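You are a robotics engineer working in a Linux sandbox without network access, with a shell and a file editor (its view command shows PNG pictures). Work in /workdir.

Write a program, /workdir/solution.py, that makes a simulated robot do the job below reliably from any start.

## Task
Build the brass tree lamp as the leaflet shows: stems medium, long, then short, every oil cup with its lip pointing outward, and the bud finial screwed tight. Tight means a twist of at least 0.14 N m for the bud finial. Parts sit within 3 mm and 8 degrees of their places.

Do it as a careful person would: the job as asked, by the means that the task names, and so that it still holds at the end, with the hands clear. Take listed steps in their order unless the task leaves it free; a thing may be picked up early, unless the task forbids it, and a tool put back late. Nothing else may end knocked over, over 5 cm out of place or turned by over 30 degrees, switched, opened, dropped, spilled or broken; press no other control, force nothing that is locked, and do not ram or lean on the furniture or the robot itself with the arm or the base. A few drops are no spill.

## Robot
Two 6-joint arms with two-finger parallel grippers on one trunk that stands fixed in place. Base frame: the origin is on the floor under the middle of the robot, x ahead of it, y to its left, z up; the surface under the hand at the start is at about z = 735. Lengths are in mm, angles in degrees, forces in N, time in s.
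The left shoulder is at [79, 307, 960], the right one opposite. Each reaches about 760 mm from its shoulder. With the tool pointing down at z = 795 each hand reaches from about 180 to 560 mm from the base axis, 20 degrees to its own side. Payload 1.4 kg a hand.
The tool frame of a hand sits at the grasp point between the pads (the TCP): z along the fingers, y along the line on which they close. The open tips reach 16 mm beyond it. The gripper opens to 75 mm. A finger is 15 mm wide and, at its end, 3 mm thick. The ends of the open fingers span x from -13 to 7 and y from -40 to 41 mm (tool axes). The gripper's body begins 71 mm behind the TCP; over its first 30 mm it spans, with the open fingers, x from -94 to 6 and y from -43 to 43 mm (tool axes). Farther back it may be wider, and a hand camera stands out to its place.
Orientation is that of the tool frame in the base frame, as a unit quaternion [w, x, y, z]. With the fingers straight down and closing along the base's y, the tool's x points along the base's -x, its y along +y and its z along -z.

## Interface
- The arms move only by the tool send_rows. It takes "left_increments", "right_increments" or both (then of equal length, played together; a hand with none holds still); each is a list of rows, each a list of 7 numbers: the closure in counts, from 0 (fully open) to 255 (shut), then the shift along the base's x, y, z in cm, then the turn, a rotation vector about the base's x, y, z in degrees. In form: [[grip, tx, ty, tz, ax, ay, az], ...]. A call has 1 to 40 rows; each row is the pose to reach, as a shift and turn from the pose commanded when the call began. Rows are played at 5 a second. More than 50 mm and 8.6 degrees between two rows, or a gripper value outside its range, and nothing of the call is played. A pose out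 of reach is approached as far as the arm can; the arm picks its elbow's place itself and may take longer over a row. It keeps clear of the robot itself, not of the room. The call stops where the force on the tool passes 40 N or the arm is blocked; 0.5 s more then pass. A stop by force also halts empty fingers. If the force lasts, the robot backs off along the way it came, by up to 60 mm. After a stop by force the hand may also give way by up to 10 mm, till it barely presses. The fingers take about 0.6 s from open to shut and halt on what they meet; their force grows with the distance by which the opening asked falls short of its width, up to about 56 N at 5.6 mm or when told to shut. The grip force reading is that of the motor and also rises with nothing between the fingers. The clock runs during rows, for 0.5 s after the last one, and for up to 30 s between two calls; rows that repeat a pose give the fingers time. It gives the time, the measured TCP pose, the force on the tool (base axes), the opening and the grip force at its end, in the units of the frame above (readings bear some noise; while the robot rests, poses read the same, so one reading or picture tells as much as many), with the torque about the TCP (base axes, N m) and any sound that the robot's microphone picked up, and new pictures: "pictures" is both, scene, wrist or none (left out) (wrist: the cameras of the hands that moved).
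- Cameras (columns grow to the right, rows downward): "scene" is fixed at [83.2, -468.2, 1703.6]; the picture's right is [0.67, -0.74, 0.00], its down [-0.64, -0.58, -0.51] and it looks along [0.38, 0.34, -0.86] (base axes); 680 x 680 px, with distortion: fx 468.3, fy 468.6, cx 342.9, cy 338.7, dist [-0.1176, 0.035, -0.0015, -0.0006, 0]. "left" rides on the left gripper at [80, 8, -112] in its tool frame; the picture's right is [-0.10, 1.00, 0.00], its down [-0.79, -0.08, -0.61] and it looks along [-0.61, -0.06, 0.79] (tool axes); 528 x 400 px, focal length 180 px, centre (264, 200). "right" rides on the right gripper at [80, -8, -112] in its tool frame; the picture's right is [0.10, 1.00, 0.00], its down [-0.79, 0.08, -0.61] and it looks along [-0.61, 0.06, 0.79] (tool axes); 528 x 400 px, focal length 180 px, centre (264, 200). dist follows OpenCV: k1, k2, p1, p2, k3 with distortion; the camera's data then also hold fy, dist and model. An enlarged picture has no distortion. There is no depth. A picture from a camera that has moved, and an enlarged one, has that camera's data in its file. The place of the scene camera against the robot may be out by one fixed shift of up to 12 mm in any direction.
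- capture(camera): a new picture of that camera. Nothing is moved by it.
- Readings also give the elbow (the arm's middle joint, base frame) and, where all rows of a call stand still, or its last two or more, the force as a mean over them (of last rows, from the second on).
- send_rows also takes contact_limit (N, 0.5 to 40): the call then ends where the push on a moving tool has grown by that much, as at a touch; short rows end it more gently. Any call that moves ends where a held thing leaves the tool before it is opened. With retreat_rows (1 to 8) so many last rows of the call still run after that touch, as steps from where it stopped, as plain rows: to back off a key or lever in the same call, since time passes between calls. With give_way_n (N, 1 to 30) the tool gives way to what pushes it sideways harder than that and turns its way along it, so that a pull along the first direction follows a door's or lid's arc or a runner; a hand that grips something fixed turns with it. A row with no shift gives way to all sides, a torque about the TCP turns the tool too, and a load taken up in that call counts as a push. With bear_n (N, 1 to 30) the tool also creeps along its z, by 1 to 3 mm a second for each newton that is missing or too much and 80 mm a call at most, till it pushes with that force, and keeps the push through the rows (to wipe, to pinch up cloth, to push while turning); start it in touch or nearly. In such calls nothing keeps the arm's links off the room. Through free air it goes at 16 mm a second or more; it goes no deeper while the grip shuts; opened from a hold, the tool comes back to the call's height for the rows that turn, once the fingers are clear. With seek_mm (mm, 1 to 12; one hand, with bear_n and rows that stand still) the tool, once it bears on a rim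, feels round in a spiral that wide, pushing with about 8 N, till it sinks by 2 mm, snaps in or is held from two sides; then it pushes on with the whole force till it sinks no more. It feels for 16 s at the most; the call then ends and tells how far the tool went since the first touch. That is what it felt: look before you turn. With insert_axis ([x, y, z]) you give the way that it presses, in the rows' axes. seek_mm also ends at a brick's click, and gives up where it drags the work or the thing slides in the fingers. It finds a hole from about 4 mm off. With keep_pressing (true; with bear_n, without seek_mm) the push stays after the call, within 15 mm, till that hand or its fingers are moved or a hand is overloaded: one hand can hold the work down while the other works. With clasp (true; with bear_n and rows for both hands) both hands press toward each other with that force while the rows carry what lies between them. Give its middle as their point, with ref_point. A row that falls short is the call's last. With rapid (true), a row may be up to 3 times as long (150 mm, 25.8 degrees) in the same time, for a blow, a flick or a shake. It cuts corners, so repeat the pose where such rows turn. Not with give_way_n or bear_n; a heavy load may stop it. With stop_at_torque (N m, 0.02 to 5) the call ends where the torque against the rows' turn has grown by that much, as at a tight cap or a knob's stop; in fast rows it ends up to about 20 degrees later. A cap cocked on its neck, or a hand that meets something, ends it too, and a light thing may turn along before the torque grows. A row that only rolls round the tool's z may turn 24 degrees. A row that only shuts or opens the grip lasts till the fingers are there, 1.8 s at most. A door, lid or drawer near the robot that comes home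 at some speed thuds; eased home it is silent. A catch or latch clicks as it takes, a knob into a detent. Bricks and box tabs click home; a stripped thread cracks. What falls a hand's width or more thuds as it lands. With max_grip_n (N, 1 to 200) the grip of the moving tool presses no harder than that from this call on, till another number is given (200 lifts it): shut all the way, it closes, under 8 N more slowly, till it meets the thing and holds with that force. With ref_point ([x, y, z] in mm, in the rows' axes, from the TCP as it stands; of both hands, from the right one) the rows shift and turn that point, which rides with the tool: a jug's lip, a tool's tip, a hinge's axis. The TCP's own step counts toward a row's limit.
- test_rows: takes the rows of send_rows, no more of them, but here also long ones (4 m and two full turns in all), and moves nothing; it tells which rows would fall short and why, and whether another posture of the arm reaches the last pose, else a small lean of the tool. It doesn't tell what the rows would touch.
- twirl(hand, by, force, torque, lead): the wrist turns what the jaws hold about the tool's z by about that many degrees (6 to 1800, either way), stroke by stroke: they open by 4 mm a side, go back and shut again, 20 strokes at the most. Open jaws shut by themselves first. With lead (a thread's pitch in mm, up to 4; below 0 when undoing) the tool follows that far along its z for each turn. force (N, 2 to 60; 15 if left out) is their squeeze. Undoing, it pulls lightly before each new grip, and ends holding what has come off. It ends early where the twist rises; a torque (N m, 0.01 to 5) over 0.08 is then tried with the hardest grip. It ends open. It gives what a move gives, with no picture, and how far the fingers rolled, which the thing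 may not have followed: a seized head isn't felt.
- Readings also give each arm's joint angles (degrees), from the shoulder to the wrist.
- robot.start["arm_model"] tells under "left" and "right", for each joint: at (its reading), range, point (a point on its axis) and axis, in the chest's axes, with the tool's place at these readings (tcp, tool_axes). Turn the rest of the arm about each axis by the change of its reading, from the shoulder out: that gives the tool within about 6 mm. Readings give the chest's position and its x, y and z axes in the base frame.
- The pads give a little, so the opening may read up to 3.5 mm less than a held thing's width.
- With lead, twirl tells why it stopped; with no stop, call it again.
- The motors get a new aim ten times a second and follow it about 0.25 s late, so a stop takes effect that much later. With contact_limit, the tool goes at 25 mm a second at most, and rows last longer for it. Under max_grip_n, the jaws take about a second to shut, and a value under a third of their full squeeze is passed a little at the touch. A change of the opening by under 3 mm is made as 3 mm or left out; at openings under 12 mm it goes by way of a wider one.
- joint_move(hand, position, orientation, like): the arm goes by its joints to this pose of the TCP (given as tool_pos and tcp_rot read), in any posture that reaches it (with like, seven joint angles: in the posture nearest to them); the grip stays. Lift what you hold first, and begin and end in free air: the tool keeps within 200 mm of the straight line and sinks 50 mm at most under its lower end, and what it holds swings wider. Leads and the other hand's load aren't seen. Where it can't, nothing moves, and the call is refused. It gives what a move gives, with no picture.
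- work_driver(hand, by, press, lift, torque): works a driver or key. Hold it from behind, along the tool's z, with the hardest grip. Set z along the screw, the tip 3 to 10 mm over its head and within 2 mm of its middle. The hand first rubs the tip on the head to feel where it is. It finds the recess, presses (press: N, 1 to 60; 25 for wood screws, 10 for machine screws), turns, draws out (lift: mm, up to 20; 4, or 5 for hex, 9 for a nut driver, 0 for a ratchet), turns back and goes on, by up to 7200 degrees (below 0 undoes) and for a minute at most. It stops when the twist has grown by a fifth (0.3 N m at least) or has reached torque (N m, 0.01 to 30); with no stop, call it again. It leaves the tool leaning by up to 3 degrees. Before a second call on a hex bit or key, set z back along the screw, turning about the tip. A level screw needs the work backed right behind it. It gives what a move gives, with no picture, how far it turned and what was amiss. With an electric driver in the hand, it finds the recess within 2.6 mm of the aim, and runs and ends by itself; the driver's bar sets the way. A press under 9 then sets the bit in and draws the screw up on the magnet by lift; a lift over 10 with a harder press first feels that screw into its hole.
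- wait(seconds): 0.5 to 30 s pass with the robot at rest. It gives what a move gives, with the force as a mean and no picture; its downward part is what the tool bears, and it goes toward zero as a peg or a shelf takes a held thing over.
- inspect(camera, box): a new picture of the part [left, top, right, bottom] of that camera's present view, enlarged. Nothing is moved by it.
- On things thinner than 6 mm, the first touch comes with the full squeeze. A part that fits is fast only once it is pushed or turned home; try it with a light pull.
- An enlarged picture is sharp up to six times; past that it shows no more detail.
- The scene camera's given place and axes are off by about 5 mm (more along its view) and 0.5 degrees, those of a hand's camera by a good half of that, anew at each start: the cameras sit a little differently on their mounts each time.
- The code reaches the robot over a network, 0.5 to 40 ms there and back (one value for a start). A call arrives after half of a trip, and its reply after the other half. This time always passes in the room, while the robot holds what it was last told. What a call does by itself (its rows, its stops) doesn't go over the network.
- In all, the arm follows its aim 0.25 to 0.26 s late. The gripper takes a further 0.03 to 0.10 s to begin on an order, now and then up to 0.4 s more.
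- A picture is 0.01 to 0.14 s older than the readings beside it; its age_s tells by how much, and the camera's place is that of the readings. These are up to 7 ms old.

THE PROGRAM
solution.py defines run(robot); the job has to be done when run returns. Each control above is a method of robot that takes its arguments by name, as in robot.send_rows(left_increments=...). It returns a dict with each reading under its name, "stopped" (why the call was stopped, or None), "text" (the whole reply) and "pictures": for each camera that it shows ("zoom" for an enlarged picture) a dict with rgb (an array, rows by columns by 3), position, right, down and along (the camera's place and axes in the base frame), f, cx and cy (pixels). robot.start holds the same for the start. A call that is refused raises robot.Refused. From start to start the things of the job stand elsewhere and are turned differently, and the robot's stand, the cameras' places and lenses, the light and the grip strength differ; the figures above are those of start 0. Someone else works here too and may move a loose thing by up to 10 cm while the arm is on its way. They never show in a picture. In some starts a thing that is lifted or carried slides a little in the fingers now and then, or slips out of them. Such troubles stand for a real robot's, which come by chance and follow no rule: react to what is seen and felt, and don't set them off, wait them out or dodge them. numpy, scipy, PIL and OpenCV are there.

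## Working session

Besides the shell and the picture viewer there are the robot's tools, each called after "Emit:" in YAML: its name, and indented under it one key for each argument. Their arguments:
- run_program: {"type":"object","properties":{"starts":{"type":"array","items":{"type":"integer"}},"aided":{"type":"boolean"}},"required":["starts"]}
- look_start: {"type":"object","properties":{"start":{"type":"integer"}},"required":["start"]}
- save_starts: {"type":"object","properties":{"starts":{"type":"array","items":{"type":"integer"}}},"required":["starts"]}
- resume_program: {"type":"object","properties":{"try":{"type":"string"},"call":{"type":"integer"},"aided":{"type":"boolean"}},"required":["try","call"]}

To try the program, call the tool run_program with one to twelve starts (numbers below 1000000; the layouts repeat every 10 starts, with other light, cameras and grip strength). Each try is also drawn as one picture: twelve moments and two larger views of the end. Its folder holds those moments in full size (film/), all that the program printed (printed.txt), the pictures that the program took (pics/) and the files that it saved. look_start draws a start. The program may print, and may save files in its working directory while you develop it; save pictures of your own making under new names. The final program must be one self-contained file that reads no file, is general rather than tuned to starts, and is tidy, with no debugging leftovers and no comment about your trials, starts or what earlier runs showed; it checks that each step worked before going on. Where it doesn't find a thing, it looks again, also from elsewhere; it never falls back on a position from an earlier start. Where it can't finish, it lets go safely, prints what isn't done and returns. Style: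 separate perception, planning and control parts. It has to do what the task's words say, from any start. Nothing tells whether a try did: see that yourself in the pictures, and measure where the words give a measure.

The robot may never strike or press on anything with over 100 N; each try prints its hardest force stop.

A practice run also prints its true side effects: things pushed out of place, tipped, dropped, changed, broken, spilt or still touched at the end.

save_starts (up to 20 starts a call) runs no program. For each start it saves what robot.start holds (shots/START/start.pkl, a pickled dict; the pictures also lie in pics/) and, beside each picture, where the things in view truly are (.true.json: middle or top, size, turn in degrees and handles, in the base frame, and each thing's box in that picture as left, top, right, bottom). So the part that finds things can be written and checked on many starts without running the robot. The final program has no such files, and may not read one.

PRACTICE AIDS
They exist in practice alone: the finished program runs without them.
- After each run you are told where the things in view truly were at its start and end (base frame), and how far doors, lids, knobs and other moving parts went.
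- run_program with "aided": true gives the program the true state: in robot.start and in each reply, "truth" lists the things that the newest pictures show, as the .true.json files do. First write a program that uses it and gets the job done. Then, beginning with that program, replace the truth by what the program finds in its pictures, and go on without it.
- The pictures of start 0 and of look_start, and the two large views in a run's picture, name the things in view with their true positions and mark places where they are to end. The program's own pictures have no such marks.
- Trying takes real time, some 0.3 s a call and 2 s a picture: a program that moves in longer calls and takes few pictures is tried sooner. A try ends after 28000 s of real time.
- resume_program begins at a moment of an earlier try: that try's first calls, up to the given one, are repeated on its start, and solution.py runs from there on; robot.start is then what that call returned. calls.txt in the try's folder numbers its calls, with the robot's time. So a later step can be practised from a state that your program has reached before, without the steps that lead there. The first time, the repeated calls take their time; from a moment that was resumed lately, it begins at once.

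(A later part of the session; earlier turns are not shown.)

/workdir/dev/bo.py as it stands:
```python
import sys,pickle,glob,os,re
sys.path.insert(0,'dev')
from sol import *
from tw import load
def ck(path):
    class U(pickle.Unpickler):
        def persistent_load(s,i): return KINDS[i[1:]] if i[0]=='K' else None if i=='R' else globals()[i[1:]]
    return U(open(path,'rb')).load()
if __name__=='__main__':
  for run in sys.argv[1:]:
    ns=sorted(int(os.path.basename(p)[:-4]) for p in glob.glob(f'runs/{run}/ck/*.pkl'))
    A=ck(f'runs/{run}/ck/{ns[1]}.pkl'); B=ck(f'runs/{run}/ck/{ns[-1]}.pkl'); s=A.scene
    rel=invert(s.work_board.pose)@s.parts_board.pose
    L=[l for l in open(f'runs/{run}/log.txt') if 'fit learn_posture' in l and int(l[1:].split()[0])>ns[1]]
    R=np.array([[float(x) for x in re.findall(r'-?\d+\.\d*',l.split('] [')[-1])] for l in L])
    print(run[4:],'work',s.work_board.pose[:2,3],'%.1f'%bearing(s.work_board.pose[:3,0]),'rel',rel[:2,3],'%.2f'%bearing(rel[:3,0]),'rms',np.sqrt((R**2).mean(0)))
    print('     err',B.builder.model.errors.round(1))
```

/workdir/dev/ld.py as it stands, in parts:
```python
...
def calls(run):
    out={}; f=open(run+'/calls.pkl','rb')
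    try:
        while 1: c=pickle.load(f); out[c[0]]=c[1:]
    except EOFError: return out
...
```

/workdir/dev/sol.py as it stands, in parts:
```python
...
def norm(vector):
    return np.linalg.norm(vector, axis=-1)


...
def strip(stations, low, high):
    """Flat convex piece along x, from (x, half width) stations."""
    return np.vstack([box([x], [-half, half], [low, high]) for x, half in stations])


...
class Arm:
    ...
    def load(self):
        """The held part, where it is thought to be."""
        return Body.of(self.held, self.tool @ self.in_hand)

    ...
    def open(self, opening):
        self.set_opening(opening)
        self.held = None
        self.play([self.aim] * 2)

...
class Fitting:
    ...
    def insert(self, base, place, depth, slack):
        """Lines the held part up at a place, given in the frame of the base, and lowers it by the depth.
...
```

```bash
cd /workdir && ls runs/020_start53/dbg | awk -F_ '$2>=126 && $2<=166' | tr '\n' ' '; cat dev/mm.py | head -20; python3 dev/mm.py 3 53:130:sight:0 53:130:sight:1 53:139:sight:0 53:139:sight:1 53:141 53:145:sight:0 53:154:sight:0 53:156 53:161
```

```text
067_126_look_in_hand.jpg 068_130_sight.jpg 069_130_sight.jpg 070_133_sight.jpg 071_133_sight.jpg 072_136_sight.jpg 073_136_sight.jpg 074_139_sight.jpg 075_139_sight.jpg 076_142_entered.jpg 077_145_sight.jpg 078_145_sight.jpg 079_148_sight.jpg 080_148_sight.jpg 081_151_sight.jpg 082_151_sight.jpg 083_154_sight.jpg 084_154_sight.jpg 085_157_entered.jpg 086_162_seated.jpg 087_166_sight.jpg 088_166_sight.jpg """mm.py ncol run:call[:tag] ... montage of dbg pictures"""
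import sys,glob,cv2,numpy as np
nc=int(sys.argv[1]); ims=[]; pre='018'
for a in sys.argv[2:]:
    p=a.split(':'); run=p[0] if '_' in p[0] else None
    if run: pre=run.split('_')[0]
    else: run=sorted(glob.glob(f'/workdir/runs/*_start{p[0]}'))[-1].split('/')[-1]
    F=sorted(glob.glob(f'/workdir/runs/{run}/dbg/*_{p[1]}_{p[2] if len(p)>2 else ""}*.jpg'))
    for f in F[:1] if len(p)<4 else F[-int(p[3]):]: ims.append(cv2.resize(cv2.imread(f),(528,400)))
ims+=[ims[0]*0]*(-len(ims)%nc)
cv2.imwrite('/workdir/view/a.png',np.vstack([np.hstack(ims[i:i+nc]) for i in range(0,len(ims),nc)]))
```

```bash
cd /workdir && python3 dev/mm.py 3 53:130:sight:2 53:139:sight:2 53:142 53:145:sight:2 53:157 53:162
```

```text
(no output)
```

View /workdir/view/a.png

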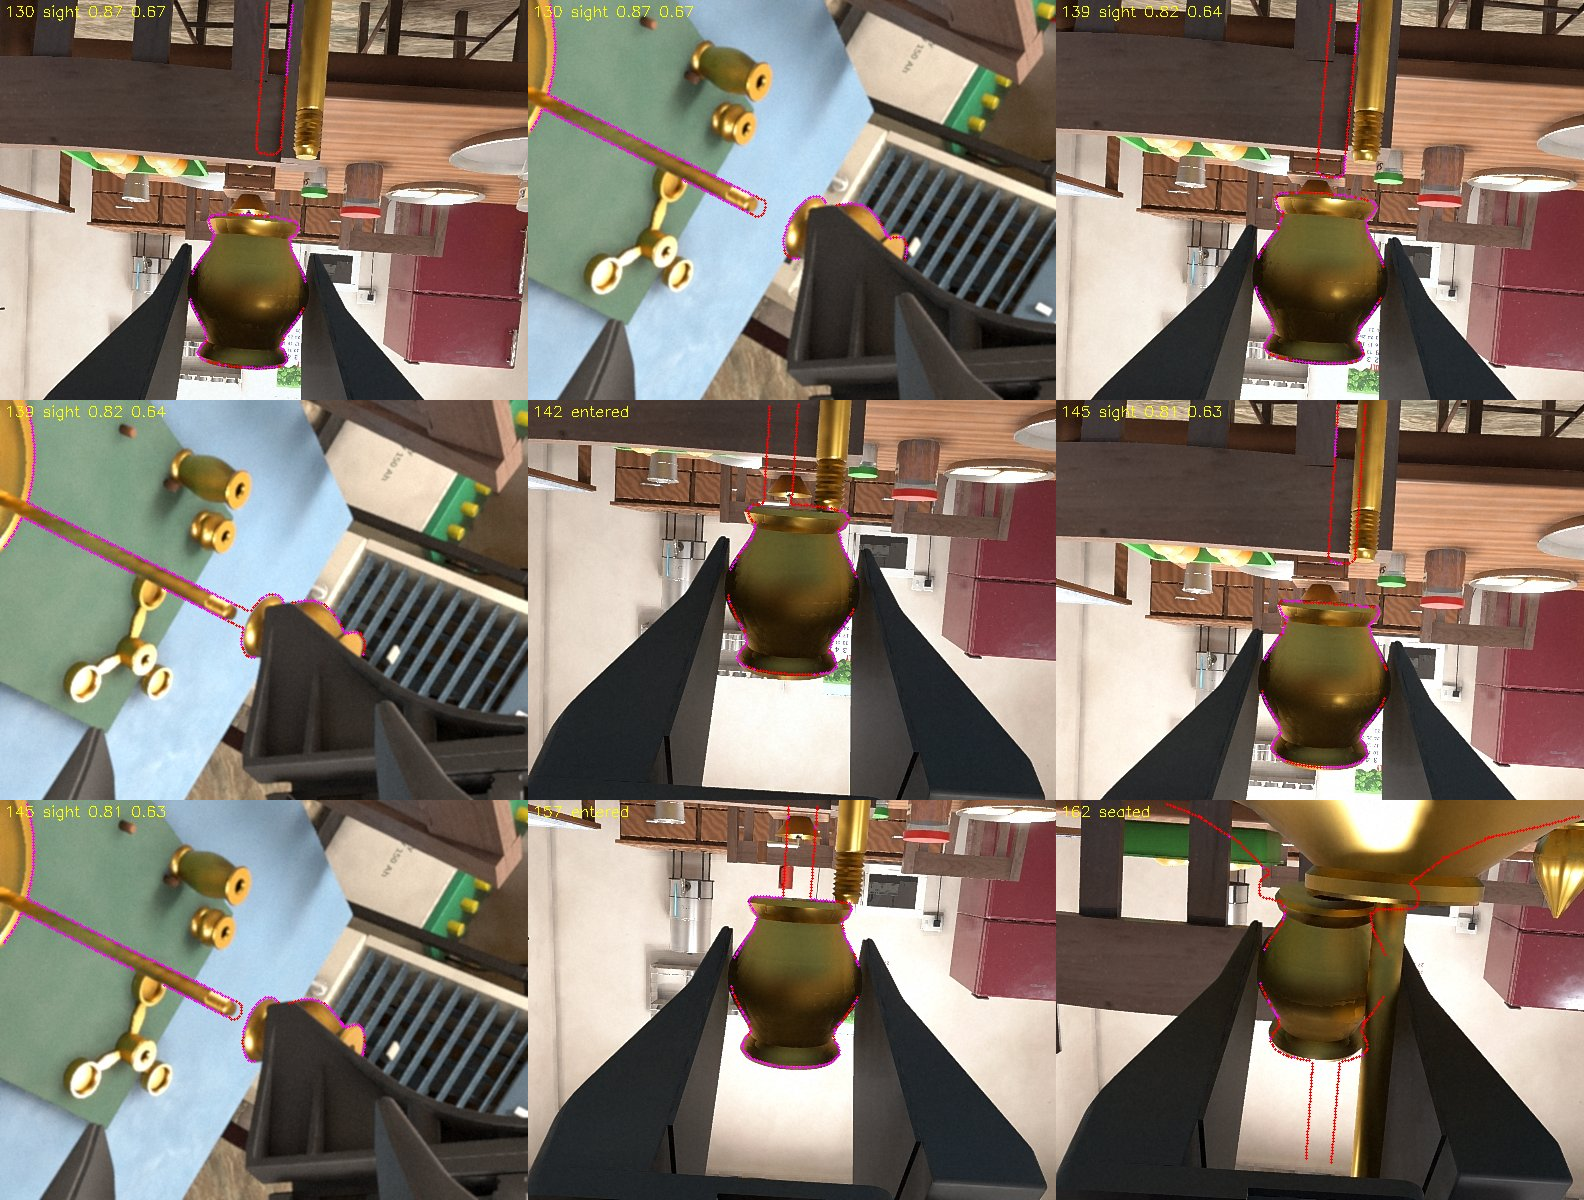

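```bash
cd /workdir && cat > /tmp/ft.py <<'EOF'
import pickle,sys,numpy as np
run=sys.argv[1]; name=sys.argv[2]; f=open(f'/workdir/runs/{run}/calls.pkl','rb'); last=None
while True:
    try: n,nm,kw,r=pickle.load(f)
    except EOFError: break
    for t in r.get('truth',[]):
        if name in t['name']:
            c=(tuple(np.round(t['centre'],0)),round(t.get('turn',t.get('yaw',0))),round(t.get('tilt',0)))
            if c!=last: print(n,'%.0fs'%r['time'],c); last=c
EOF
cp /tmp/ft.py dev/ft.py; python3 dev/ft.py 020_start53 "lamp foot"; python3 dev/bo.py 020_start53; sed -n 120,150p runs/020_start53/log.txt | cut -c1-170; python3 dev/mm.py 3 53:61 53:64 53:68 53:78 53:92 53:102
```

```text
1 2s ((np.float64(478.0), np.float64(-310.0), np.float64(863.0)), -90, 0)
66 120s ((np.float64(469.0), np.float64(-297.0), np.float64(863.0)), -93, 0)
159 226s ((np.float64(469.0), np.float64(-296.0), np.float64(863.0)), -93, 0)
start53 work [ 480.73 -382.03] 1.2 rel [ -0.02 550.  ] -0.29 rms [0.26 0.27 0.22 2.14 3.56 1.89]
     err [-0.1 -0.9  0.8  8.2 -5.4 -1.2  0.8  1.4  0.5  3.2  2.   0.8  0.2 -0.1  0.1 -0.2 -0.6  0.1]
[212 296s c76] inserted 10.5 of 25.7
[212 296s c76] entered F [-1.8  0.5  4.7] M [0.04 0.11 0.04] lag [-0.29 -2.45  0.45  6.42 -0.04  8.73]
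[216 298s c76] sight 0.84 0.59 [ 0.46  5.88  0.56  1.32  0.1  -2.36]
[216 298s c76] line up [-0.85 -5.82  0.    1.39  0.14 -0.87] base [-0.04 -0.26  0.   -2.57  3.27 -5.19]
[219 299s c77] sight 0.79 0.51 [ 0.49  0.24  0.08 -0.71  0.01  1.06]
[219 299s c77] line up [ 0.3  -0.77  0.    0.78 -3.42  4.08] base [ 0.01 -0.28 -0.02 -1.95  0.26 -2.29]
[222 301s c77] sight 0.82 0.49 [ 0.68  0.38  0.26  0.41 -0.   -0.52]
[222 301s c77] line up [-0.03 -0.61  0.    0.81 -4.62  5.23] base [-0.03 -0.19  0.   -2.79 -3.66  0.44]
[225 302s c77] sight 0.86 0.48 [-0.82 -0.1  -0.15 -0.05  0.1  -0.06]
[225 302s c77] line up [ 0.03 -0.06  0.   -0.15 -3.31 -0.39] base [ 0.05 -0.26 -0.02 -2.77 -4.32 -1.02]
[228 304s c78] sight 0.87 0.49 [ 0.56 -0.09 -0.03  0.29 -0.16 -0.48]
[228 304s c78] line up [ 0.18 -0.09  0.    0.22  2.91  1.19] base [-0.06 -0.32  0.01 -2.7  -0.28 -0.14]
[231 305s c78] sight 0.83 0.49 [-0.37 -0.23 -0.13 -0.29  0.03  0.34]
[231 305s c78] line up [ 0.09  0.23  0.    0.13 -2.66 -0.32] base [ 0.02 -0.26 -0.01 -2.71 -3.95 -1.32]
[232 307s c78] SETBACK the medium stem does not line up 
[232 307s c78] ==== CKPT fitting the medium stem
[232 307s c78] SETBACK no way to set the medium stem down 
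[232 307s c78] ==== CKPT fitting the medium stem
[232 307s c78] SETBACK no way to set the medium stem down 
[232 307s c78] ==== CKPT fitting the medium stem
[232 307s c78] SETBACK no way to set the medium stem down 
[232 307s c78] ==== CKPT fitting the medium stem
[232 307s c78] SETBACK no way to set the medium stem down 
[232 307s c78] ==== CKPT fitting the medium stem
[232 307s c78] SETBACK no way to set the medium stem down 
[232 307s c78] ==== CKPT fitting the medium stem
[232 307s c78] SETBACK no way to set the medium stem down 
[232 307s c78] ==== CKPT fitting the medium stem
[232 307s c78] SETBACK no way to set the medium stem down 
[232 307s c78] ==== CKPT fitting the medium stem
[232 307s c79] SETBACK no way to set the medium stem down 
```

View /workdir/view/a.png

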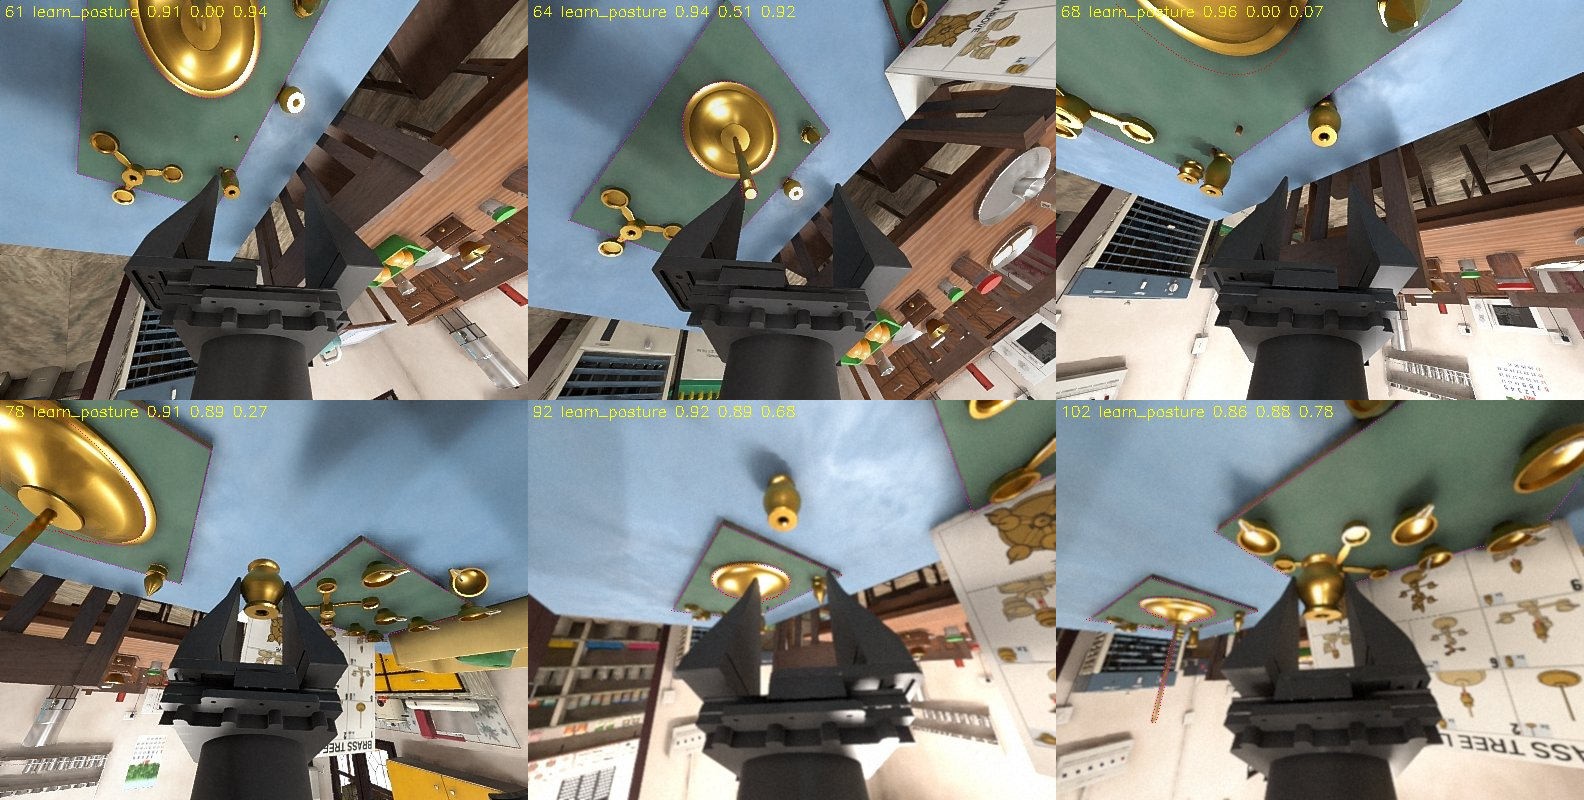

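```bash
cd /workdir && grep -n "^\[6[0-9] " runs/020_start53/moves.txt | cut -c1-200; python3 - <<'EOF'
import pickle,numpy as np
np.set_printoptions(precision=1,suppress=True,linewidth=170)
f=open('/workdir/runs/020_start53/calls.pkl','rb')
while True:
    try: n,nm,kw,r=pickle.load(f)
    except EOFError: break
    if 60<=n<=67:
        k=[k for k in kw if k.endswith('increments')][0]
        print(n,k,len(kw[k]),r['time'],np.array(r['right_tool_pos']),np.array(r['left_tool_pos']),[ (t['name'][:9],np.round(t['centre']).tolist()) for t in r['truth'] if 'foot' in t['name'] or 'medium' in t['name']])
EOF
grep -n "^6[0-9]\b" runs/020_start53/calls.txt | cut -c1-160; ls runs/020_start53/film
```

```text
28:[60 87s] r 11 lag [-1.46 -3.8   0.13 18.12 -6.82  2.6 ] F [-6.6  1.7 -2.5] M [-0.16 -0.43  0.06] w 75.1 q [-18.  55.  30.  80. -11.  46.]  
29:[63 88s] r 4 lag [ -0.25   3.52   0.3  -11.44   4.46  -1.12] F [4.7 0.1 0.6] M [ 0.03  0.06 -0.03] w 75.1 q [-12.  47.  50.  79. -23.  37.]  
30:[66 120s] r 5 lag [-0.06  0.41  0.25 -3.19 -0.39 -2.13] F [-3.7  0.6 -0.7] M [-0.07 -0.03 -0.02] w 75.1 q [ -7.  32.  70.  72. -22.  42.]  
31:[67 123s] r 11 lag [ 0.44  0.44 -0.12 -2.39  3.42  1.55] F [ 7.   0.1 -0.6] M [-0.04  0.05  0.05] w 52.1 q [-0. 58. 46. 55. 13. 39.]  
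60 right_increments 11 86.9 [ 558.9 -396.7  958.8] [315.6 196.  960.5] [('medium la', [622.0, -316.0, 757.0]), ('lamp foot', [478.0, -310.0, 863.0])]
63 right_increments 4 88.4 [ 512.7 -305.2  952.2] [315.7 196.  960.6] [('medium la', [622.0, -316.0, 757.0]), ('lamp foot', [478.0, -310.0, 863.0])]
66 right_increments 5 120.3 [ 471.3 -257.3  970.5] [315.8 196.  960.7] [('medium la', [622.0, -316.0, 757.0]), ('lamp foot', [469.0, -297.0, 863.0])]
67 right_increments 11 123.4 [ 613.7 -312.2  867.3] [315.8 196.  960.7] [('medium la', [622.0, -316.0, 757.0]), ('lamp foot', [469.0, -297.0, 863.0])]
60:60 86.9 s send_rows
61:61 86.9 s capture
62:62 87.0 s inspect
63:63 88.4 s send_rows
64:64 88.5 s capture
65:65 88.6 s inspect
66:66 120.3 s send_rows
67:67 123.4 s send_rows
68:68 123.5 s capture
69:69 123.6 s inspect
00_0s.png
01_20s.png
02_38s.png
03_56s.png
04_75s.png
05_120s.png
06_135s.png
07_161s.png
08_196s.png
09_231s.png
10_276s.png
11_314s.png
```

```bash
cd /workdir && python3 - <<'EOF'
import pickle,numpy as np
np.set_printoptions(precision=1,suppress=True,linewidth=170)
f=open('/workdir/runs/020_start53/calls.pkl','rb')
while True:
    try: n,nm,kw,r=pickle.load(f)
    except EOFError: break
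    if n in(57,60,63):
        print(n,[l[:250] for l in r['text'].split('\n') if not l.startswith(('left','chest'))][:14])
        print(np.array(kw['right_increments'])[-4:])
EOF
grep "^\[5[0-9] " runs/020_start53/moves.txt | cut -c1-200
```

```text
57 ['time: 83.8', 'right_tool_pos: [523.5, -461.6, 961.2]', 'right_tcp_rot: [0.177, 0.103, 0.969, -0.138]', 'right_contact_force: [5.5, -1.8, 1.3]', 'right_moment: [0.01, 0.0, -0.01]', 'right_gripper_width: 75.1', 'right_finger_force: 0.1', 'right_joint angles: [-14.6, 39.4, 0.0, 57.3, 60.4, 102.4, -5.1]', 'right_elbow: [241.0, -347.1, 1164.0]', "right joints allow a turn about the tool's z of: [120.0, -110.0]"]
[[  0.    6.9   1.4   0.2 -10.1  -6.2  -0.8]
 [  0.    9.5   2.4   0.5 -13.4  -9.3  -1.4]
 [  0.   12.1   3.5   0.8 -16.2 -12.7  -2.1]
 [  0.   13.3   4.2   1.  -17.5 -14.4  -2.5]]
60 ['time: 86.9', 'right_tool_pos: [558.9, -396.7, 958.8]', 'right_tcp_rot: [0.097, 0.517, 0.841, 0.126]', 'right_contact_force: [-6.6, 1.7, -2.5]', 'right_moment: [-0.16, -0.43, 0.06]', 'right_gripper_width: 75.1', 'right_finger_force: 0.0', 'right_joint angles: [-18.2, 55.0, 0.0, 30.8, 79.8, 78.6, 46.5]', 'right_elbow: [283.9, -374.0, 1112.1]', "right joints allow a turn about the tool's z of: [70.0, -10.0]"]
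[[  0.    0.6   5.9   0.7  27.6  -1.5 -31.7]
 [  0.    1.    6.5   0.1  32.   -0.9 -37.7]
 [  0.    1.5   7.   -0.3  36.2  -0.1 -43.8]
 [  0.    1.7   7.2  -0.5  38.2   0.4 -46.9]]
63 ['time: 88.4', 'right_tool_pos: [512.7, -305.2, 952.2]', 'right_tcp_rot: [-0.005, 0.398, 0.896, 0.199]', 'right_contact_force: [4.7, 0.1, 0.6]', 'right_moment: [0.03, 0.06, -0.03]', 'right_gripper_width: 75.1', 'right_finger_force: 0.1', 'right_joint angles: [-11.9, 46.4, 0.0, 50.5, 78.5, 67.4, 36.9]', 'right_elbow: [266.9, -343.9, 1142.0]', "right joints allow a turn about the tool's z of: [80.0, -160.0]"]
[[ 0.  -0.4  1.5 -0.1  1.7  0.1  3. ]
 [ 0.  -1.3  4.4 -0.3  5.2  0.2  8.8]
 [ 0.  -2.4  7.2 -0.4  8.8  0.2 14.4]
 [ 0.  -3.1  8.6 -0.5 10.6  0.1 17.1]]
[51 79s] r 7 lag [ 0.06 -0.04 -0.3   0.52 -1.5  -0.81] F [-1.4 -0.6 -0.4] M [-0.05  0.01  0.03] w 75.1 q [-3.  9. 96. 59.  0. 11.]  
[54 82s] r 10 lag [ 0.04 -0.06 -0.27 -1.11 -1.21  0.98] F [-2.7  1.5 -1.5] M [-0.01 -0.02 -0.02] w 75.1 q [-30.  33.  68.  76.  -2. -20.]  
[57 84s] r 6 lag [ 0.24 -0.18  0.04 -2.74  1.06 -1.21] F [ 5.5 -1.8  1.3] M [ 0.01  0.   -0.01] w 75.1 q [-15.  39.  57.  60.  12.  -5.]  
```

View /workdir/runs/020_start53/film/05_120s.png

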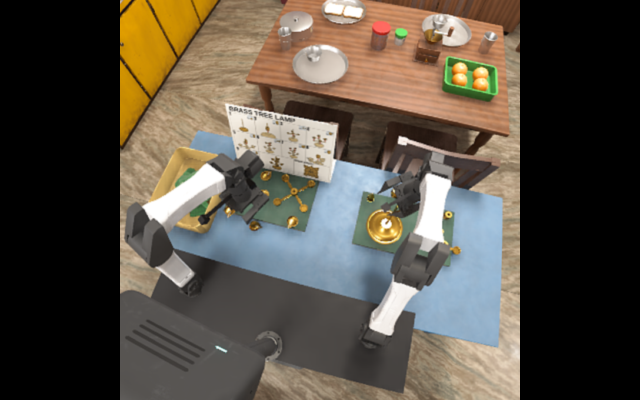

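```bash
cd /workdir && cat > dev/lagq.py <<'EOF'
import glob,re,numpy as np
np.set_printoptions(precision=1,suppress=True,linewidth=170)
R=[]
for f in sorted(glob.glob('/workdir/runs/0[12]*/moves.txt')):
    for l in open(f):
        m=re.match(r'\[(\d+) (\d+)s\] (\w) (\d+) lag \[(.*?)\] F \[(.*?)\] M \[(.*?)\] w (\S+) q \[(.*?)\](.*)',l)
        if not m: continue
        v=lambda s:np.array(s.split(),float)
        R.append((f.split('/')[-2],int(m[1]),m[3],int(m[4]),v(m[5]),v(m[6]),float(m[8]),v(m[9]),m[10].strip()))
if __name__=='__main__':
    print(len(R))
    free=[r for r in R if r[6]>50 and not r[8]]
    for lo,hi in ((0,26),(26,29),(29,32),(32,36),(36,42),(42,60),(60,180)):
        S=[r for r in free if lo<=r[7][2]<hi]
        if S: d=np.array([np.linalg.norm(r[4][3:]) for r in S]); print('q3',lo,hi,len(S),'lag med %.1f max %.1f'%(np.median(d),d.max()))
    for r in free:
        if np.linalg.norm(r[4][3:])>5.5 or np.linalg.norm(r[4][:3])>1.5: print(r[0],r[1],r[2],r[3],r[4],r[5],r[7])
EOF
python3 dev/lagq.py
```

```text
11712
q3 0 26 6 lag med 1.7 max 4.3
q3 26 29 15 lag med 1.4 max 6.2
q3 29 32 61 lag med 1.5 max 19.5
q3 32 36 113 lag med 1.5 max 5.4
q3 36 42 184 lag med 1.5 max 7.6
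q3 42 60 562 lag med 1.6 max 12.3
q3 60 180 3297 lag med 1.4 max 11.4
011_start0 119 r 7 [ 0.1  0.7 -0.1 -1.6 -0.  -5.3] [ 1.   0.7 -2.4] [ -4.  56.  62.  22. -22. -25.]
011_start0 182 l 2 [-1.1 -0.9  0.   3.  -4.8 -0. ] [ 0.1 -0.7 -1.3] [-39.  15. 154. -26.  10.  19.]
011_start7 110 r 2 [ 0.4 -2.6  0.1  6.3  0.1  9.5] [-1.3  0.5  0.4] [  7.  30. 148. -68.   5.   4.]
012_start3 56 r 11 [-0.9 -1.4  0.2  5.1 -1.6  1. ] [ 4.9 -1.   0.4] [-17.  52.  35.  80. -11.  47.]
012_start3 59 r 7 [-0.3 -1.3 -0.3  5.5  0.5 -0.7] [-5.6  0.6 -3.2] [-4. 52. 31. 80. -9. 18.]
012_start3 62 r 8 [ 1.6  2.1 -0.5 -9.3  1.1 -2.5] [ 3.6  0.7 -0.1] [ 5. 45. 74. 30. 32. 46.]
017_start22 130 r 7 [-0.2  1.   0.2 -3.5 -0.4 -4.7] [ 5.9  2.2 -2.7] [14. 61. 51. 32. 34. 38.]
017_start22 132 r 11 [-0.5  1.3 -0.1 -2.8 -4.2 -5.5] [ 1.   0.1 -1.1] [ 27.   8. 142. -16.  -3.  -1.]
017_start22 135 r 3 [-0.6  0.9 -0.3 -4.5 -2.4 -3.5] [0.4 0.6 0.1] [ 28.  29. 145. -41.  -3.  -0.]
018_start30 153 r 7 [-0.3  1.  -0.3 -2.7 -0.6 -6.4] [ 0.4 -0.6 -2.3] [ -4.  56.  61.  23. -22. -20.]
018_start30 1061 r 9 [-0.1 -0.8  0.7  1.8 -0.9  5.8] [ 3.7 -0.8  1.1] [-22.  58.  27.  74.  17.  40.]
018_start30 1277 l 9 [ 0.3  0.   0.1  1.1  1.9 -5.2] [-2.3  2.  -1.1] [-35.  10. 105.  56.   2.  35.]
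018_start33 624 l 23 [-0.1 -0.3  0.1  3.8 -4.2 -0.9] [ 3.1 -0.5  2.2] [ 14. -15.  95.  64.  -1.  -1.]
018_start33 961 r 5 [-0.1 -0.  -0.1 -1.  -0.1 -5.8] [ 1.2 -2.  -0.2] [-42.   9. 101.  52.  10.  39.]
018_start34 340 l 19 [-0.2  0.4  0.3 -2.2  5.2  3.4] [ 2.5 -0.6  0.6] [-37.  21.  88.  35.  38.  73.]
018_start38 285 l 7 [ 0.1 -0.2 -0.1 -2.1  2.2 -5.4] [-0.4  0.6 -1.9] [-44.  15. 122.  15.   6.   8.]
018_start38 287 l 15 [ 0.1  0.3  0.3  0.6  2.4 -5. ] [-0.5 -0.7 -1.9] [ 15. -15.  96.  64.  -0.   0.]
018_start38 1187 l 12 [ 0.4 -0.6  0.5  4.8 -3.6 -0.8] [-0.2 -0.4 -1.6] [ 14. -15.  95.  64.  -1.  -2.]
019_start42 670 r 7 [-0.2  1.1 -0.2 -3.2 -1.7 -6.7] [ 1.1  0.3 -2.5] [12. 65. 40. 43. 23. 33.]
019_start43 59 r 7 [-0.2 -3.5 -0.1 14.8 -0.2  3. ] [-4.4  0.8 -2.2] [-5. 52. 30. 78. -9. 18.]
019_start43 62 r 25 [  2.7   0.6  -0.8 -10.7  -0.    0.1] [1.9 0.9 0.5] [ 9. 63. 43. 64. 49. 81.]
020_start50 152 r 7 [ 0.2  1.4 -0.3 -3.2 -2.1 -6.4] [ 0.4 -0.1 -1.7] [ -5.  55.  63.  22. -24. -26.]
020_start50 155 r 27 [-0.4  0.5  0.1  0.6 -4.8 -5.7] [ 0.4 -1.4  0.5] [ 52.  11. 128.   5.  -3.   1.]
020_start50 157 r 4 [-0.7  0.8  0.2  0.7 -4.7 -4.7] [-0.5 -0.6  0.2] [ 53.  19. 132.  -6.  -2.   2.]
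020_start50 560 l 16 [-0.2  0.1  0.1 -1.7  5.1 -3. ] [ 0.2 -0.5 -1.9] [ 16. -15.  96.  65.   1.   1.]
020_start53 60 r 11 [-1.5 -3.8  0.1 18.1 -6.8  2.6] [-6.6  1.7 -2.5] [-18.  55.  30.  80. -11.  46.]
020_start53 63 r 4 [ -0.2   3.5   0.3 -11.4   4.5  -1.1] [4.7 0.1 0.6] [-12.  47.  50.  79. -23.  37.]
020_start56 761 r 17 [ 0.7 -0.3 -0.5  5.3  1.5  2. ] [0.1 0.3 1.6] [ 6.  6. 86. 55.  1.  2.]
```

```bash
cd /workdir && python3 - <<'EOF'
import sys; sys.path.insert(0,'dev')
from lagq import *
S=[r for r in R if r[7][3]>=77 and r[6]>50]
print(len(S))
for lo,hi in ((77,79),(79,81),(81,83),(83,85),(85,90)):
    T=[r for r in S if lo<=r[7][3]<hi]; print(lo,hi,len(T),np.median([np.linalg.norm(r[4][3:]) for r in T]) if T else 0)
for r in sorted([r for r in R if r[6]>50 and r[7][2]<40 and r[7][3]>70],key=lambda r:r[7][3])[-45:]: print(r[0],r[1],r[2],r[3],r[4],r[7])
EOF
```

```text
373
77 79 105 1.3902877400020472
79 81 124 1.2714001741736392
81 83 74 1.340529950476584
83 85 63 1.4589379698945395
85 90 7 2.02538885155419
018_start30 1236 r 16 [-0.2 -0.1 -0.3  0.8  0.4 -3.3] [ 23.  53.  35.  82.  -2. -57.]
018_start30 1427 r 9 [-0.5  0.3 -0.3  0.6 -0.1  1.4] [-16.  55.  30.  82. -12. -35.]
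018_start36 1009 l 6 [-0.2 -0.  -0.6  0.1  0.6 -0.1] [-15.  55.  33.  82. -15.  -1.]
018_start36 1093 r 17 [ 0.3 -0.3  0.7  0.2  0.4  2. ] [20. 44. 36. 82. 21. 44.]
018_start36 1430 r 23 [ 0.3  0.3 -0.3  0.3  0.3 -1.1] [-17.  61.  31.  82. -28.  32.]
018_start36 1467 l 18 [ 0.5  0.1 -0.4  0.1  0.6 -1. ] [-20.  58.  31.  82.   3. -61.]
018_start36 1537 r 9 [ 0.2 -0.  -0.5  0.4 -0.2 -0.9] [-15.  54.  31.  82.  -9. -35.]
018_start36 1723 l 18 [ 0.1  0.   0.1  0.3 -0.7 -0.8] [-20.  58.  31.  82.   3. -62.]
018_start36 1732 l 9 [ 0.1 -0.3  0.4 -0.5 -0.1  3.5] [-2. 51. 36. 82.  9. 34.]
018_start36 1832 r 9 [ 0.2  0.2 -0.2  0.4  1.  -0.8] [-15.  55.  30.  82.  -9. -35.]
018_start38 1215 l 8 [ 0.1  0.3 -0.5 -1.6 -1.6  0.4] [ -4.  54.  34.  82. -13.   3.]
020_start59 559 r 5 [-0.1 -0.5  0.   0.6  0.4  1.4] [-10.  51.  32.  82.  -2.  33.]
020_start59 631 r 5 [-0.1 -0.1  0.   1.   1.4 -1.2] [-10.  52.  31.  82.  -2.  33.]
011_start0 257 l 11 [-0.  -0.3 -0.2  0.4  0.3 -0.9] [-41.  51.  38.  83.  -5. -39.]
011_start0 299 l 11 [-0.3 -0.2 -0.2  0.5 -0.7 -0.4] [-41.  51.  37.  83.  -5. -39.]
017_start29 56 r 6 [-0.2  0.   0.3 -0.6  0.1  0.1] [-10.  52.  37.  83.  -8.  47.]
018_start30 56 r 11 [ 0.   0.3  0.3  1.1 -0.9 -2.1] [-11.  52.  32.  83.  -2.  50.]
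018_start34 56 r 6 [-0.3 -0.   0.1  2.8 -0.2 -2.4] [-11.  54.  34.  83.  -9.  48.]
018_start36 56 r 11 [-0.1  0.  -0.1 -0.8  0.6 -0.4] [-9. 50. 35. 83.  1. 50.]
018_start36 1165 r 14 [ 0.4  0.5 -0.4 -0.1  0.6 -0.9] [-15.  55.  30.  83.  -9. -35.]
018_start36 1476 l 9 [-0.3  0.1 -0.3 -1.2 -0.2  2.1] [-2. 52. 36. 83.  9. 34.]
018_start36 1592 l 18 [ 0.4 -0.1 -0.2  0.3 -0.7  2. ] [-20.  58.  30.  83.   3. -62.]
018_start36 1601 l 9 [ 0.2  0.4  0.5 -1.5 -0.3  1.2] [-2. 52. 35. 83.  9. 34.]
018_start36 1796 l 18 [ 0.  -0.  -0.5 -0.2 -1.1  0.7] [-20.  58.  30.  83.   3. -61.]
018_start36 1811 l 9 [ 0.1  0.5  0.2 -1.9  0.4 -0.1] [-2. 52. 35. 83.  9. 34.]
018_start36 1926 r 23 [ 0.   0.2 -0.3  0.2 -0.4  0.8] [-17.  61.  31.  83. -27.  32.]
018_start36 1963 l 18 [ 0.5  0.1 -0.2 -0.7 -0.3  0.3] [-20.  58.  30.  83.   3. -62.]
018_start36 2103 l 9 [ 0.6  0.4  0.7 -1.9  0.5  1.1] [-3. 52. 35. 83.  8. 33.]
018_start38 56 r 6 [ 0.2  0.1 -0.1 -2.4  1.3  1. ] [ 1. 49. 37. 83.  1. 64.]
018_start38 1053 r 36 [-0.2  0.1 -0.1  0.4  1.3 -4.1] [42. 66. 32. 83. 22.  5.]
020_start59 853 r 5 [-0.1  0.   0.   0.1 -1.1  0.8] [-11.  52.  30.  83.  -2.  33.]
011_start0 271 l 11 [-0.1 -0.  -0.3 -0.1 -1.1 -0.1] [-41.  52.  36.  84.  -5. -39.]
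011_start0 285 l 11 [-0.   0.1 -0.1 -0.4 -0.8  0.5] [-41.  52.  36.  84.  -5. -40.]
012_start0 253 r 7 [-0.   0.  -0.1 -1.1  1.1 -0.4] [  9.  52.  35.  84. -14. -51.]
018_start30 1316 r 16 [-0.2  0.  -0.3  1.9  0.8 -1.2] [ 23.  55.  31.  84.  -2. -57.]
018_start36 1293 r 9 [-0.   0.6 -0.3  0.1  0.7 -0.5] [-15.  56.  28.  84.  -9. -35.]
018_start36 1972 l 9 [-0.3  0.4 -0.  -2.5  0.9  3.6] [-2. 52. 34. 84.  9. 34.]
018_start38 1099 l 8 [ 0.1  1.  -0.3 -4.6  2.4  0.2] [-21.  56.  30.  84. -12.   5.]
018_start38 1136 l 8 [-0.   1.  -0.2 -2.  -0.6 -1.2] [ -4.  56.  32.  84. -13.   3.]
019_start48 56 r 5 [ 0.1 -0.1  0.1  0.1 -1.1  1.4] [ 0. 52. 32. 84. -2. 48.]
020_start50 56 r 9 [ 0.2  0.   0.1  1.1 -1.3  0.7] [-12.  53.  31.  84.  -3.  49.]
012_start0 335 r 6 [ 0.  -0.2 -0.  -1.7  1.1  0.3] [ 0. 50. 39. 85. 14. 66.]
018_start36 2094 l 18 [ 0.8  0.6 -0.1 -0.5  1.1 -0.7] [-20.  60.  26.  85.   3. -62.]
018_start38 707 l 16 [-0.1  0.2  0.1 -1.3 -2.9 -0.1] [-54.  38.  26.  85. -12. -17.]
018_start38 1178 l 8 [ 0.4  0.8  0.1 -1.9  0.8 -1.1] [-21.  58.  27.  85. -13.   5.]
```

```bash
cd /workdir && ls runs/020_start53/ runs/020_start53/pics | head -20; python3 - <<'EOF'
import cv2,numpy as np,glob
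a=cv2.imread('/workdir/shots/3/pics/000_scene.png'); b=cv2.imread('/workdir/shots/13/pics/000_scene.png')
F=sorted(glob.glob('/workdir/runs/020_start53/pics/*right.png')); print(len(F),F[12:22])
cv2.imwrite('/workdir/view/a.png',np.hstack([cv2.resize(x,(800,800)) for x in (a,b)]))
EOF
```

```text
runs/020_start53/:
calls.pkl
calls.txt
ck
dbg
film
film.png
log.txt
moves.txt
pics
printed.txt
solution.py

runs/020_start53/pics:
000_left.json
000_left.png
000_right.json
000_right.png
000_scene.json
000_scene.png
23 ['/workdir/runs/020_start53/pics/071_right.png', '/workdir/runs/020_start53/pics/075_right.png', '/workdir/runs/020_start53/pics/078_right.png', '/workdir/runs/020_start53/pics/083_right.png', '/workdir/runs/020_start53/pics/095_right.png', '/workdir/runs/020_start53/pics/138_right.png', '/workdir/runs/020_start53/pics/202_right.png', '/workdir/runs/020_start53/pics/205_right.png', '/workdir/runs/020_start53/pics/209_right.png', '/workdir/runs/020_start53/pics/212_right.png']
```

View /workdir/view/a.png

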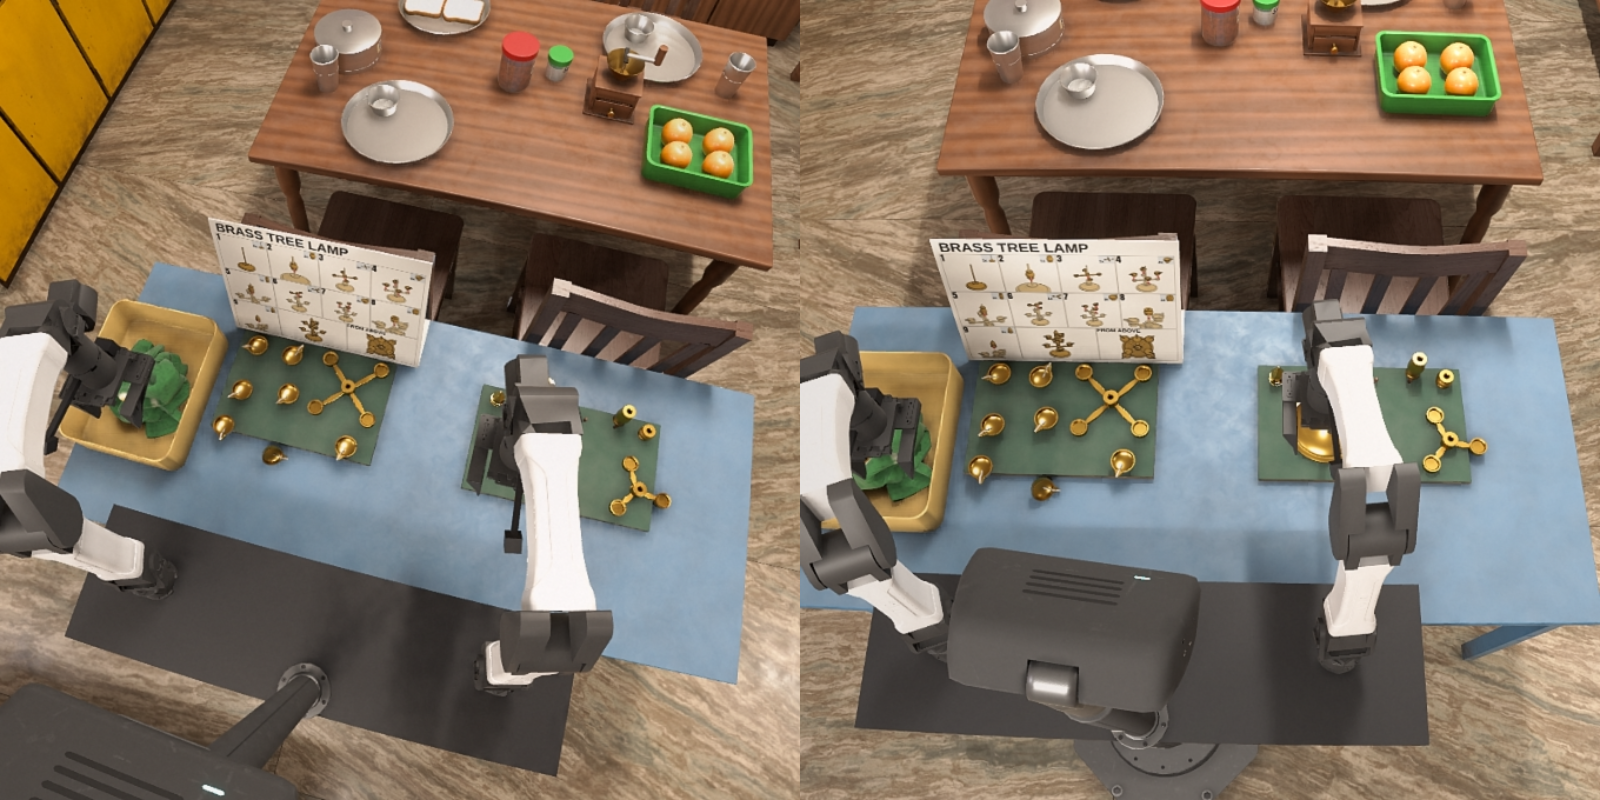

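```bash
cd /workdir && cat dev/bo.py; python3 - <<'EOF'
import sys; sys.path.insert(0,'dev')
from lagq import *
import subprocess
runs=sorted({r[0] for r in R if r[0][:3]>='017'})
out=subprocess.run(['python3','dev/bo.py']+runs,capture_output=True,text=True).stdout.split('\n')
errs=[l for l in out if 'err' in l]
for run,e in zip(runs,errs):
    S=[r for r in R if r[0]==run and r[2]=='r']; m=max(S,key=lambda r:r[7][3]); e=np.array(e.split('[')[1].split(']')[0].split(),float)
    print(run,'max q4',m[7][3],'lag',m[4][:3],'off',e[6:12], 'min q4',min(r[7][3] for r in S))
EOF
```

```text
import sys,pickle,glob,os,re
sys.path.insert(0,'dev')
from sol import *
from tw import load
def ck(path):
    class U(pickle.Unpickler):
        def persistent_load(s,i): return KINDS[i[1:]] if i[0]=='K' else None if i=='R' else globals()[i[1:]]
    return U(open(path,'rb')).load()
if __name__=='__main__':
  for run in sys.argv[1:]:
    ns=sorted(int(os.path.basename(p)[:-4]) for p in glob.glob(f'runs/{run}/ck/*.pkl'))
    A=ck(f'runs/{run}/ck/{ns[1]}.pkl'); B=ck(f'runs/{run}/ck/{ns[-1]}.pkl'); s=A.scene
    rel=invert(s.work_board.pose)@s.parts_board.pose
    L=[l for l in open(f'runs/{run}/log.txt') if 'fit learn_posture' in l and int(l[1:].split()[0])>ns[1]]
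    R=np.array([[float(x) for x in re.findall(r'-?\d+\.\d*',l.split('] [')[-1])] for l in L])
    print(run[4:],'work',s.work_board.pose[:2,3],'%.1f'%bearing(s.work_board.pose[:3,0]),'rel',rel[:2,3],'%.2f'%bearing(rel[:3,0]),'rms',np.sqrt((R**2).mean(0)))
    print('     err',B.builder.model.errors.round(1))
017_start21 max q4 84.0 lag [-0.3  0.2  0.1] off [ 0.1  1.1  0.3  0.4  0.8 -0.3] min q4 -66.0
017_start22 max q4 84.0 lag [-0.2  0.1 -0. ] off [-0.7  1.2 -0.3 -2.8 -0.  -2. ] min q4 -59.0
017_start25 max q4 80.0 lag [-0.  -0.1 -0. ] off [ 1.   0.9 -0.6  0.8  0.1  1.2] min q4 -61.0
017_start29 max q4 83.0 lag [-0.2  0.   0.3] off [ 2.4  0.9  0.5  0.4 -0.4  4.7] min q4 -42.0
018_start30 max q4 84.0 lag [-0.3  0.4 -0. ] off [-0.2  0.8  0.1 -1.2  1.6 -1.4] min q4 -68.0
018_start31 max q4 84.0 lag [ 0.1  0.1 -0.1] off [-0.1  1.1 -0.   0.6  0.6 -0.4] min q4 -65.0
018_start33 max q4 85.0 lag [-0.5  1.2 -0.9] off [ 0.9  1.3 -1.4  5.   2.   0.8] min q4 -56.0
018_start34 max q4 86.0 lag [ 0.2  0.  -0.1] off [ 0.8  0.9 -0.4  1.8  0.3  1.2] min q4 -51.0
018_start36 max q4 85.0 lag [0.4 0.5 0.5] off [ 0.3  0.6 -0.5 -1.5 -1.2  0.3] min q4 -66.0
018_start38 max q4 85.0 lag [-0.1  0.1  0.1] off [ 2.3  0.8 -1.2 -0.7  2.3  4.2] min q4 -71.0
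019_start42 max q4 86.0 lag [0.2 0.2 0.5] off [-1.1  1.3 -0.3 -3.   0.  -2.2] min q4 -63.0
019_start43 max q4 84.0 lag [ 0.1 -0.3  0.1] off [ 0.7  1.5 -0.3  3.5  2.1  0.7] min q4 -40.0
019_start45 max q4 80.0 lag [-0.1 -0.1 -0. ] off [ 0.9  0.9 -1.3  1.3  0.2  1.2] min q4 13.0
019_start47 max q4 85.0 lag [-0.1 -0.2 -0. ] off [ 0.1  0.5  0.2 -1.1  1.8 -0.8] min q4 -65.0
019_start48 max q4 85.0 lag [-0.2  0.   0. ] off [ 2.2  1.  -0.8 -1.4  2.3  4.2] min q4 -55.0
019_start49 max q4 85.0 lag [ 0.   0.1 -0.2] off [ 2.5  1.1 -0.2  1.1 -0.4  4.9] min q4 -79.0
020_start50 max q4 85.0 lag [-0.5 -0.1 -0.6] off [-0.2  1.1 -0.3 -0.6  1.6 -0.9] min q4 -66.0
020_start51 max q4 85.0 lag [-0.2 -0.1 -0. ] off [-0.1  1.2  0.2  0.8  0.7 -0.4] min q4 -65.0
020_start53 max q4 83.0 lag [-0.2 -0.  -0.1] off [0.8 1.4 0.5 3.2 2.  0.8] min q4 -72.0
020_start55 max q4 85.0 lag [-0.1  0.1 -0.1] off [ 1.1  1.3 -0.7  1.   0.3  1.6] min q4 -65.0
020_start56 max q4 84.0 lag [-0.1  0.3 -0.1] off [ 0.2  1.2 -0.9 -1.3 -1.4  0.2] min q4 -61.0
020_start59 max q4 83.0 lag [-0.1  0.   0. ] off [ 2.3  0.8 -0.9  2.1 -0.6  4.8] min q4 -48.0
```

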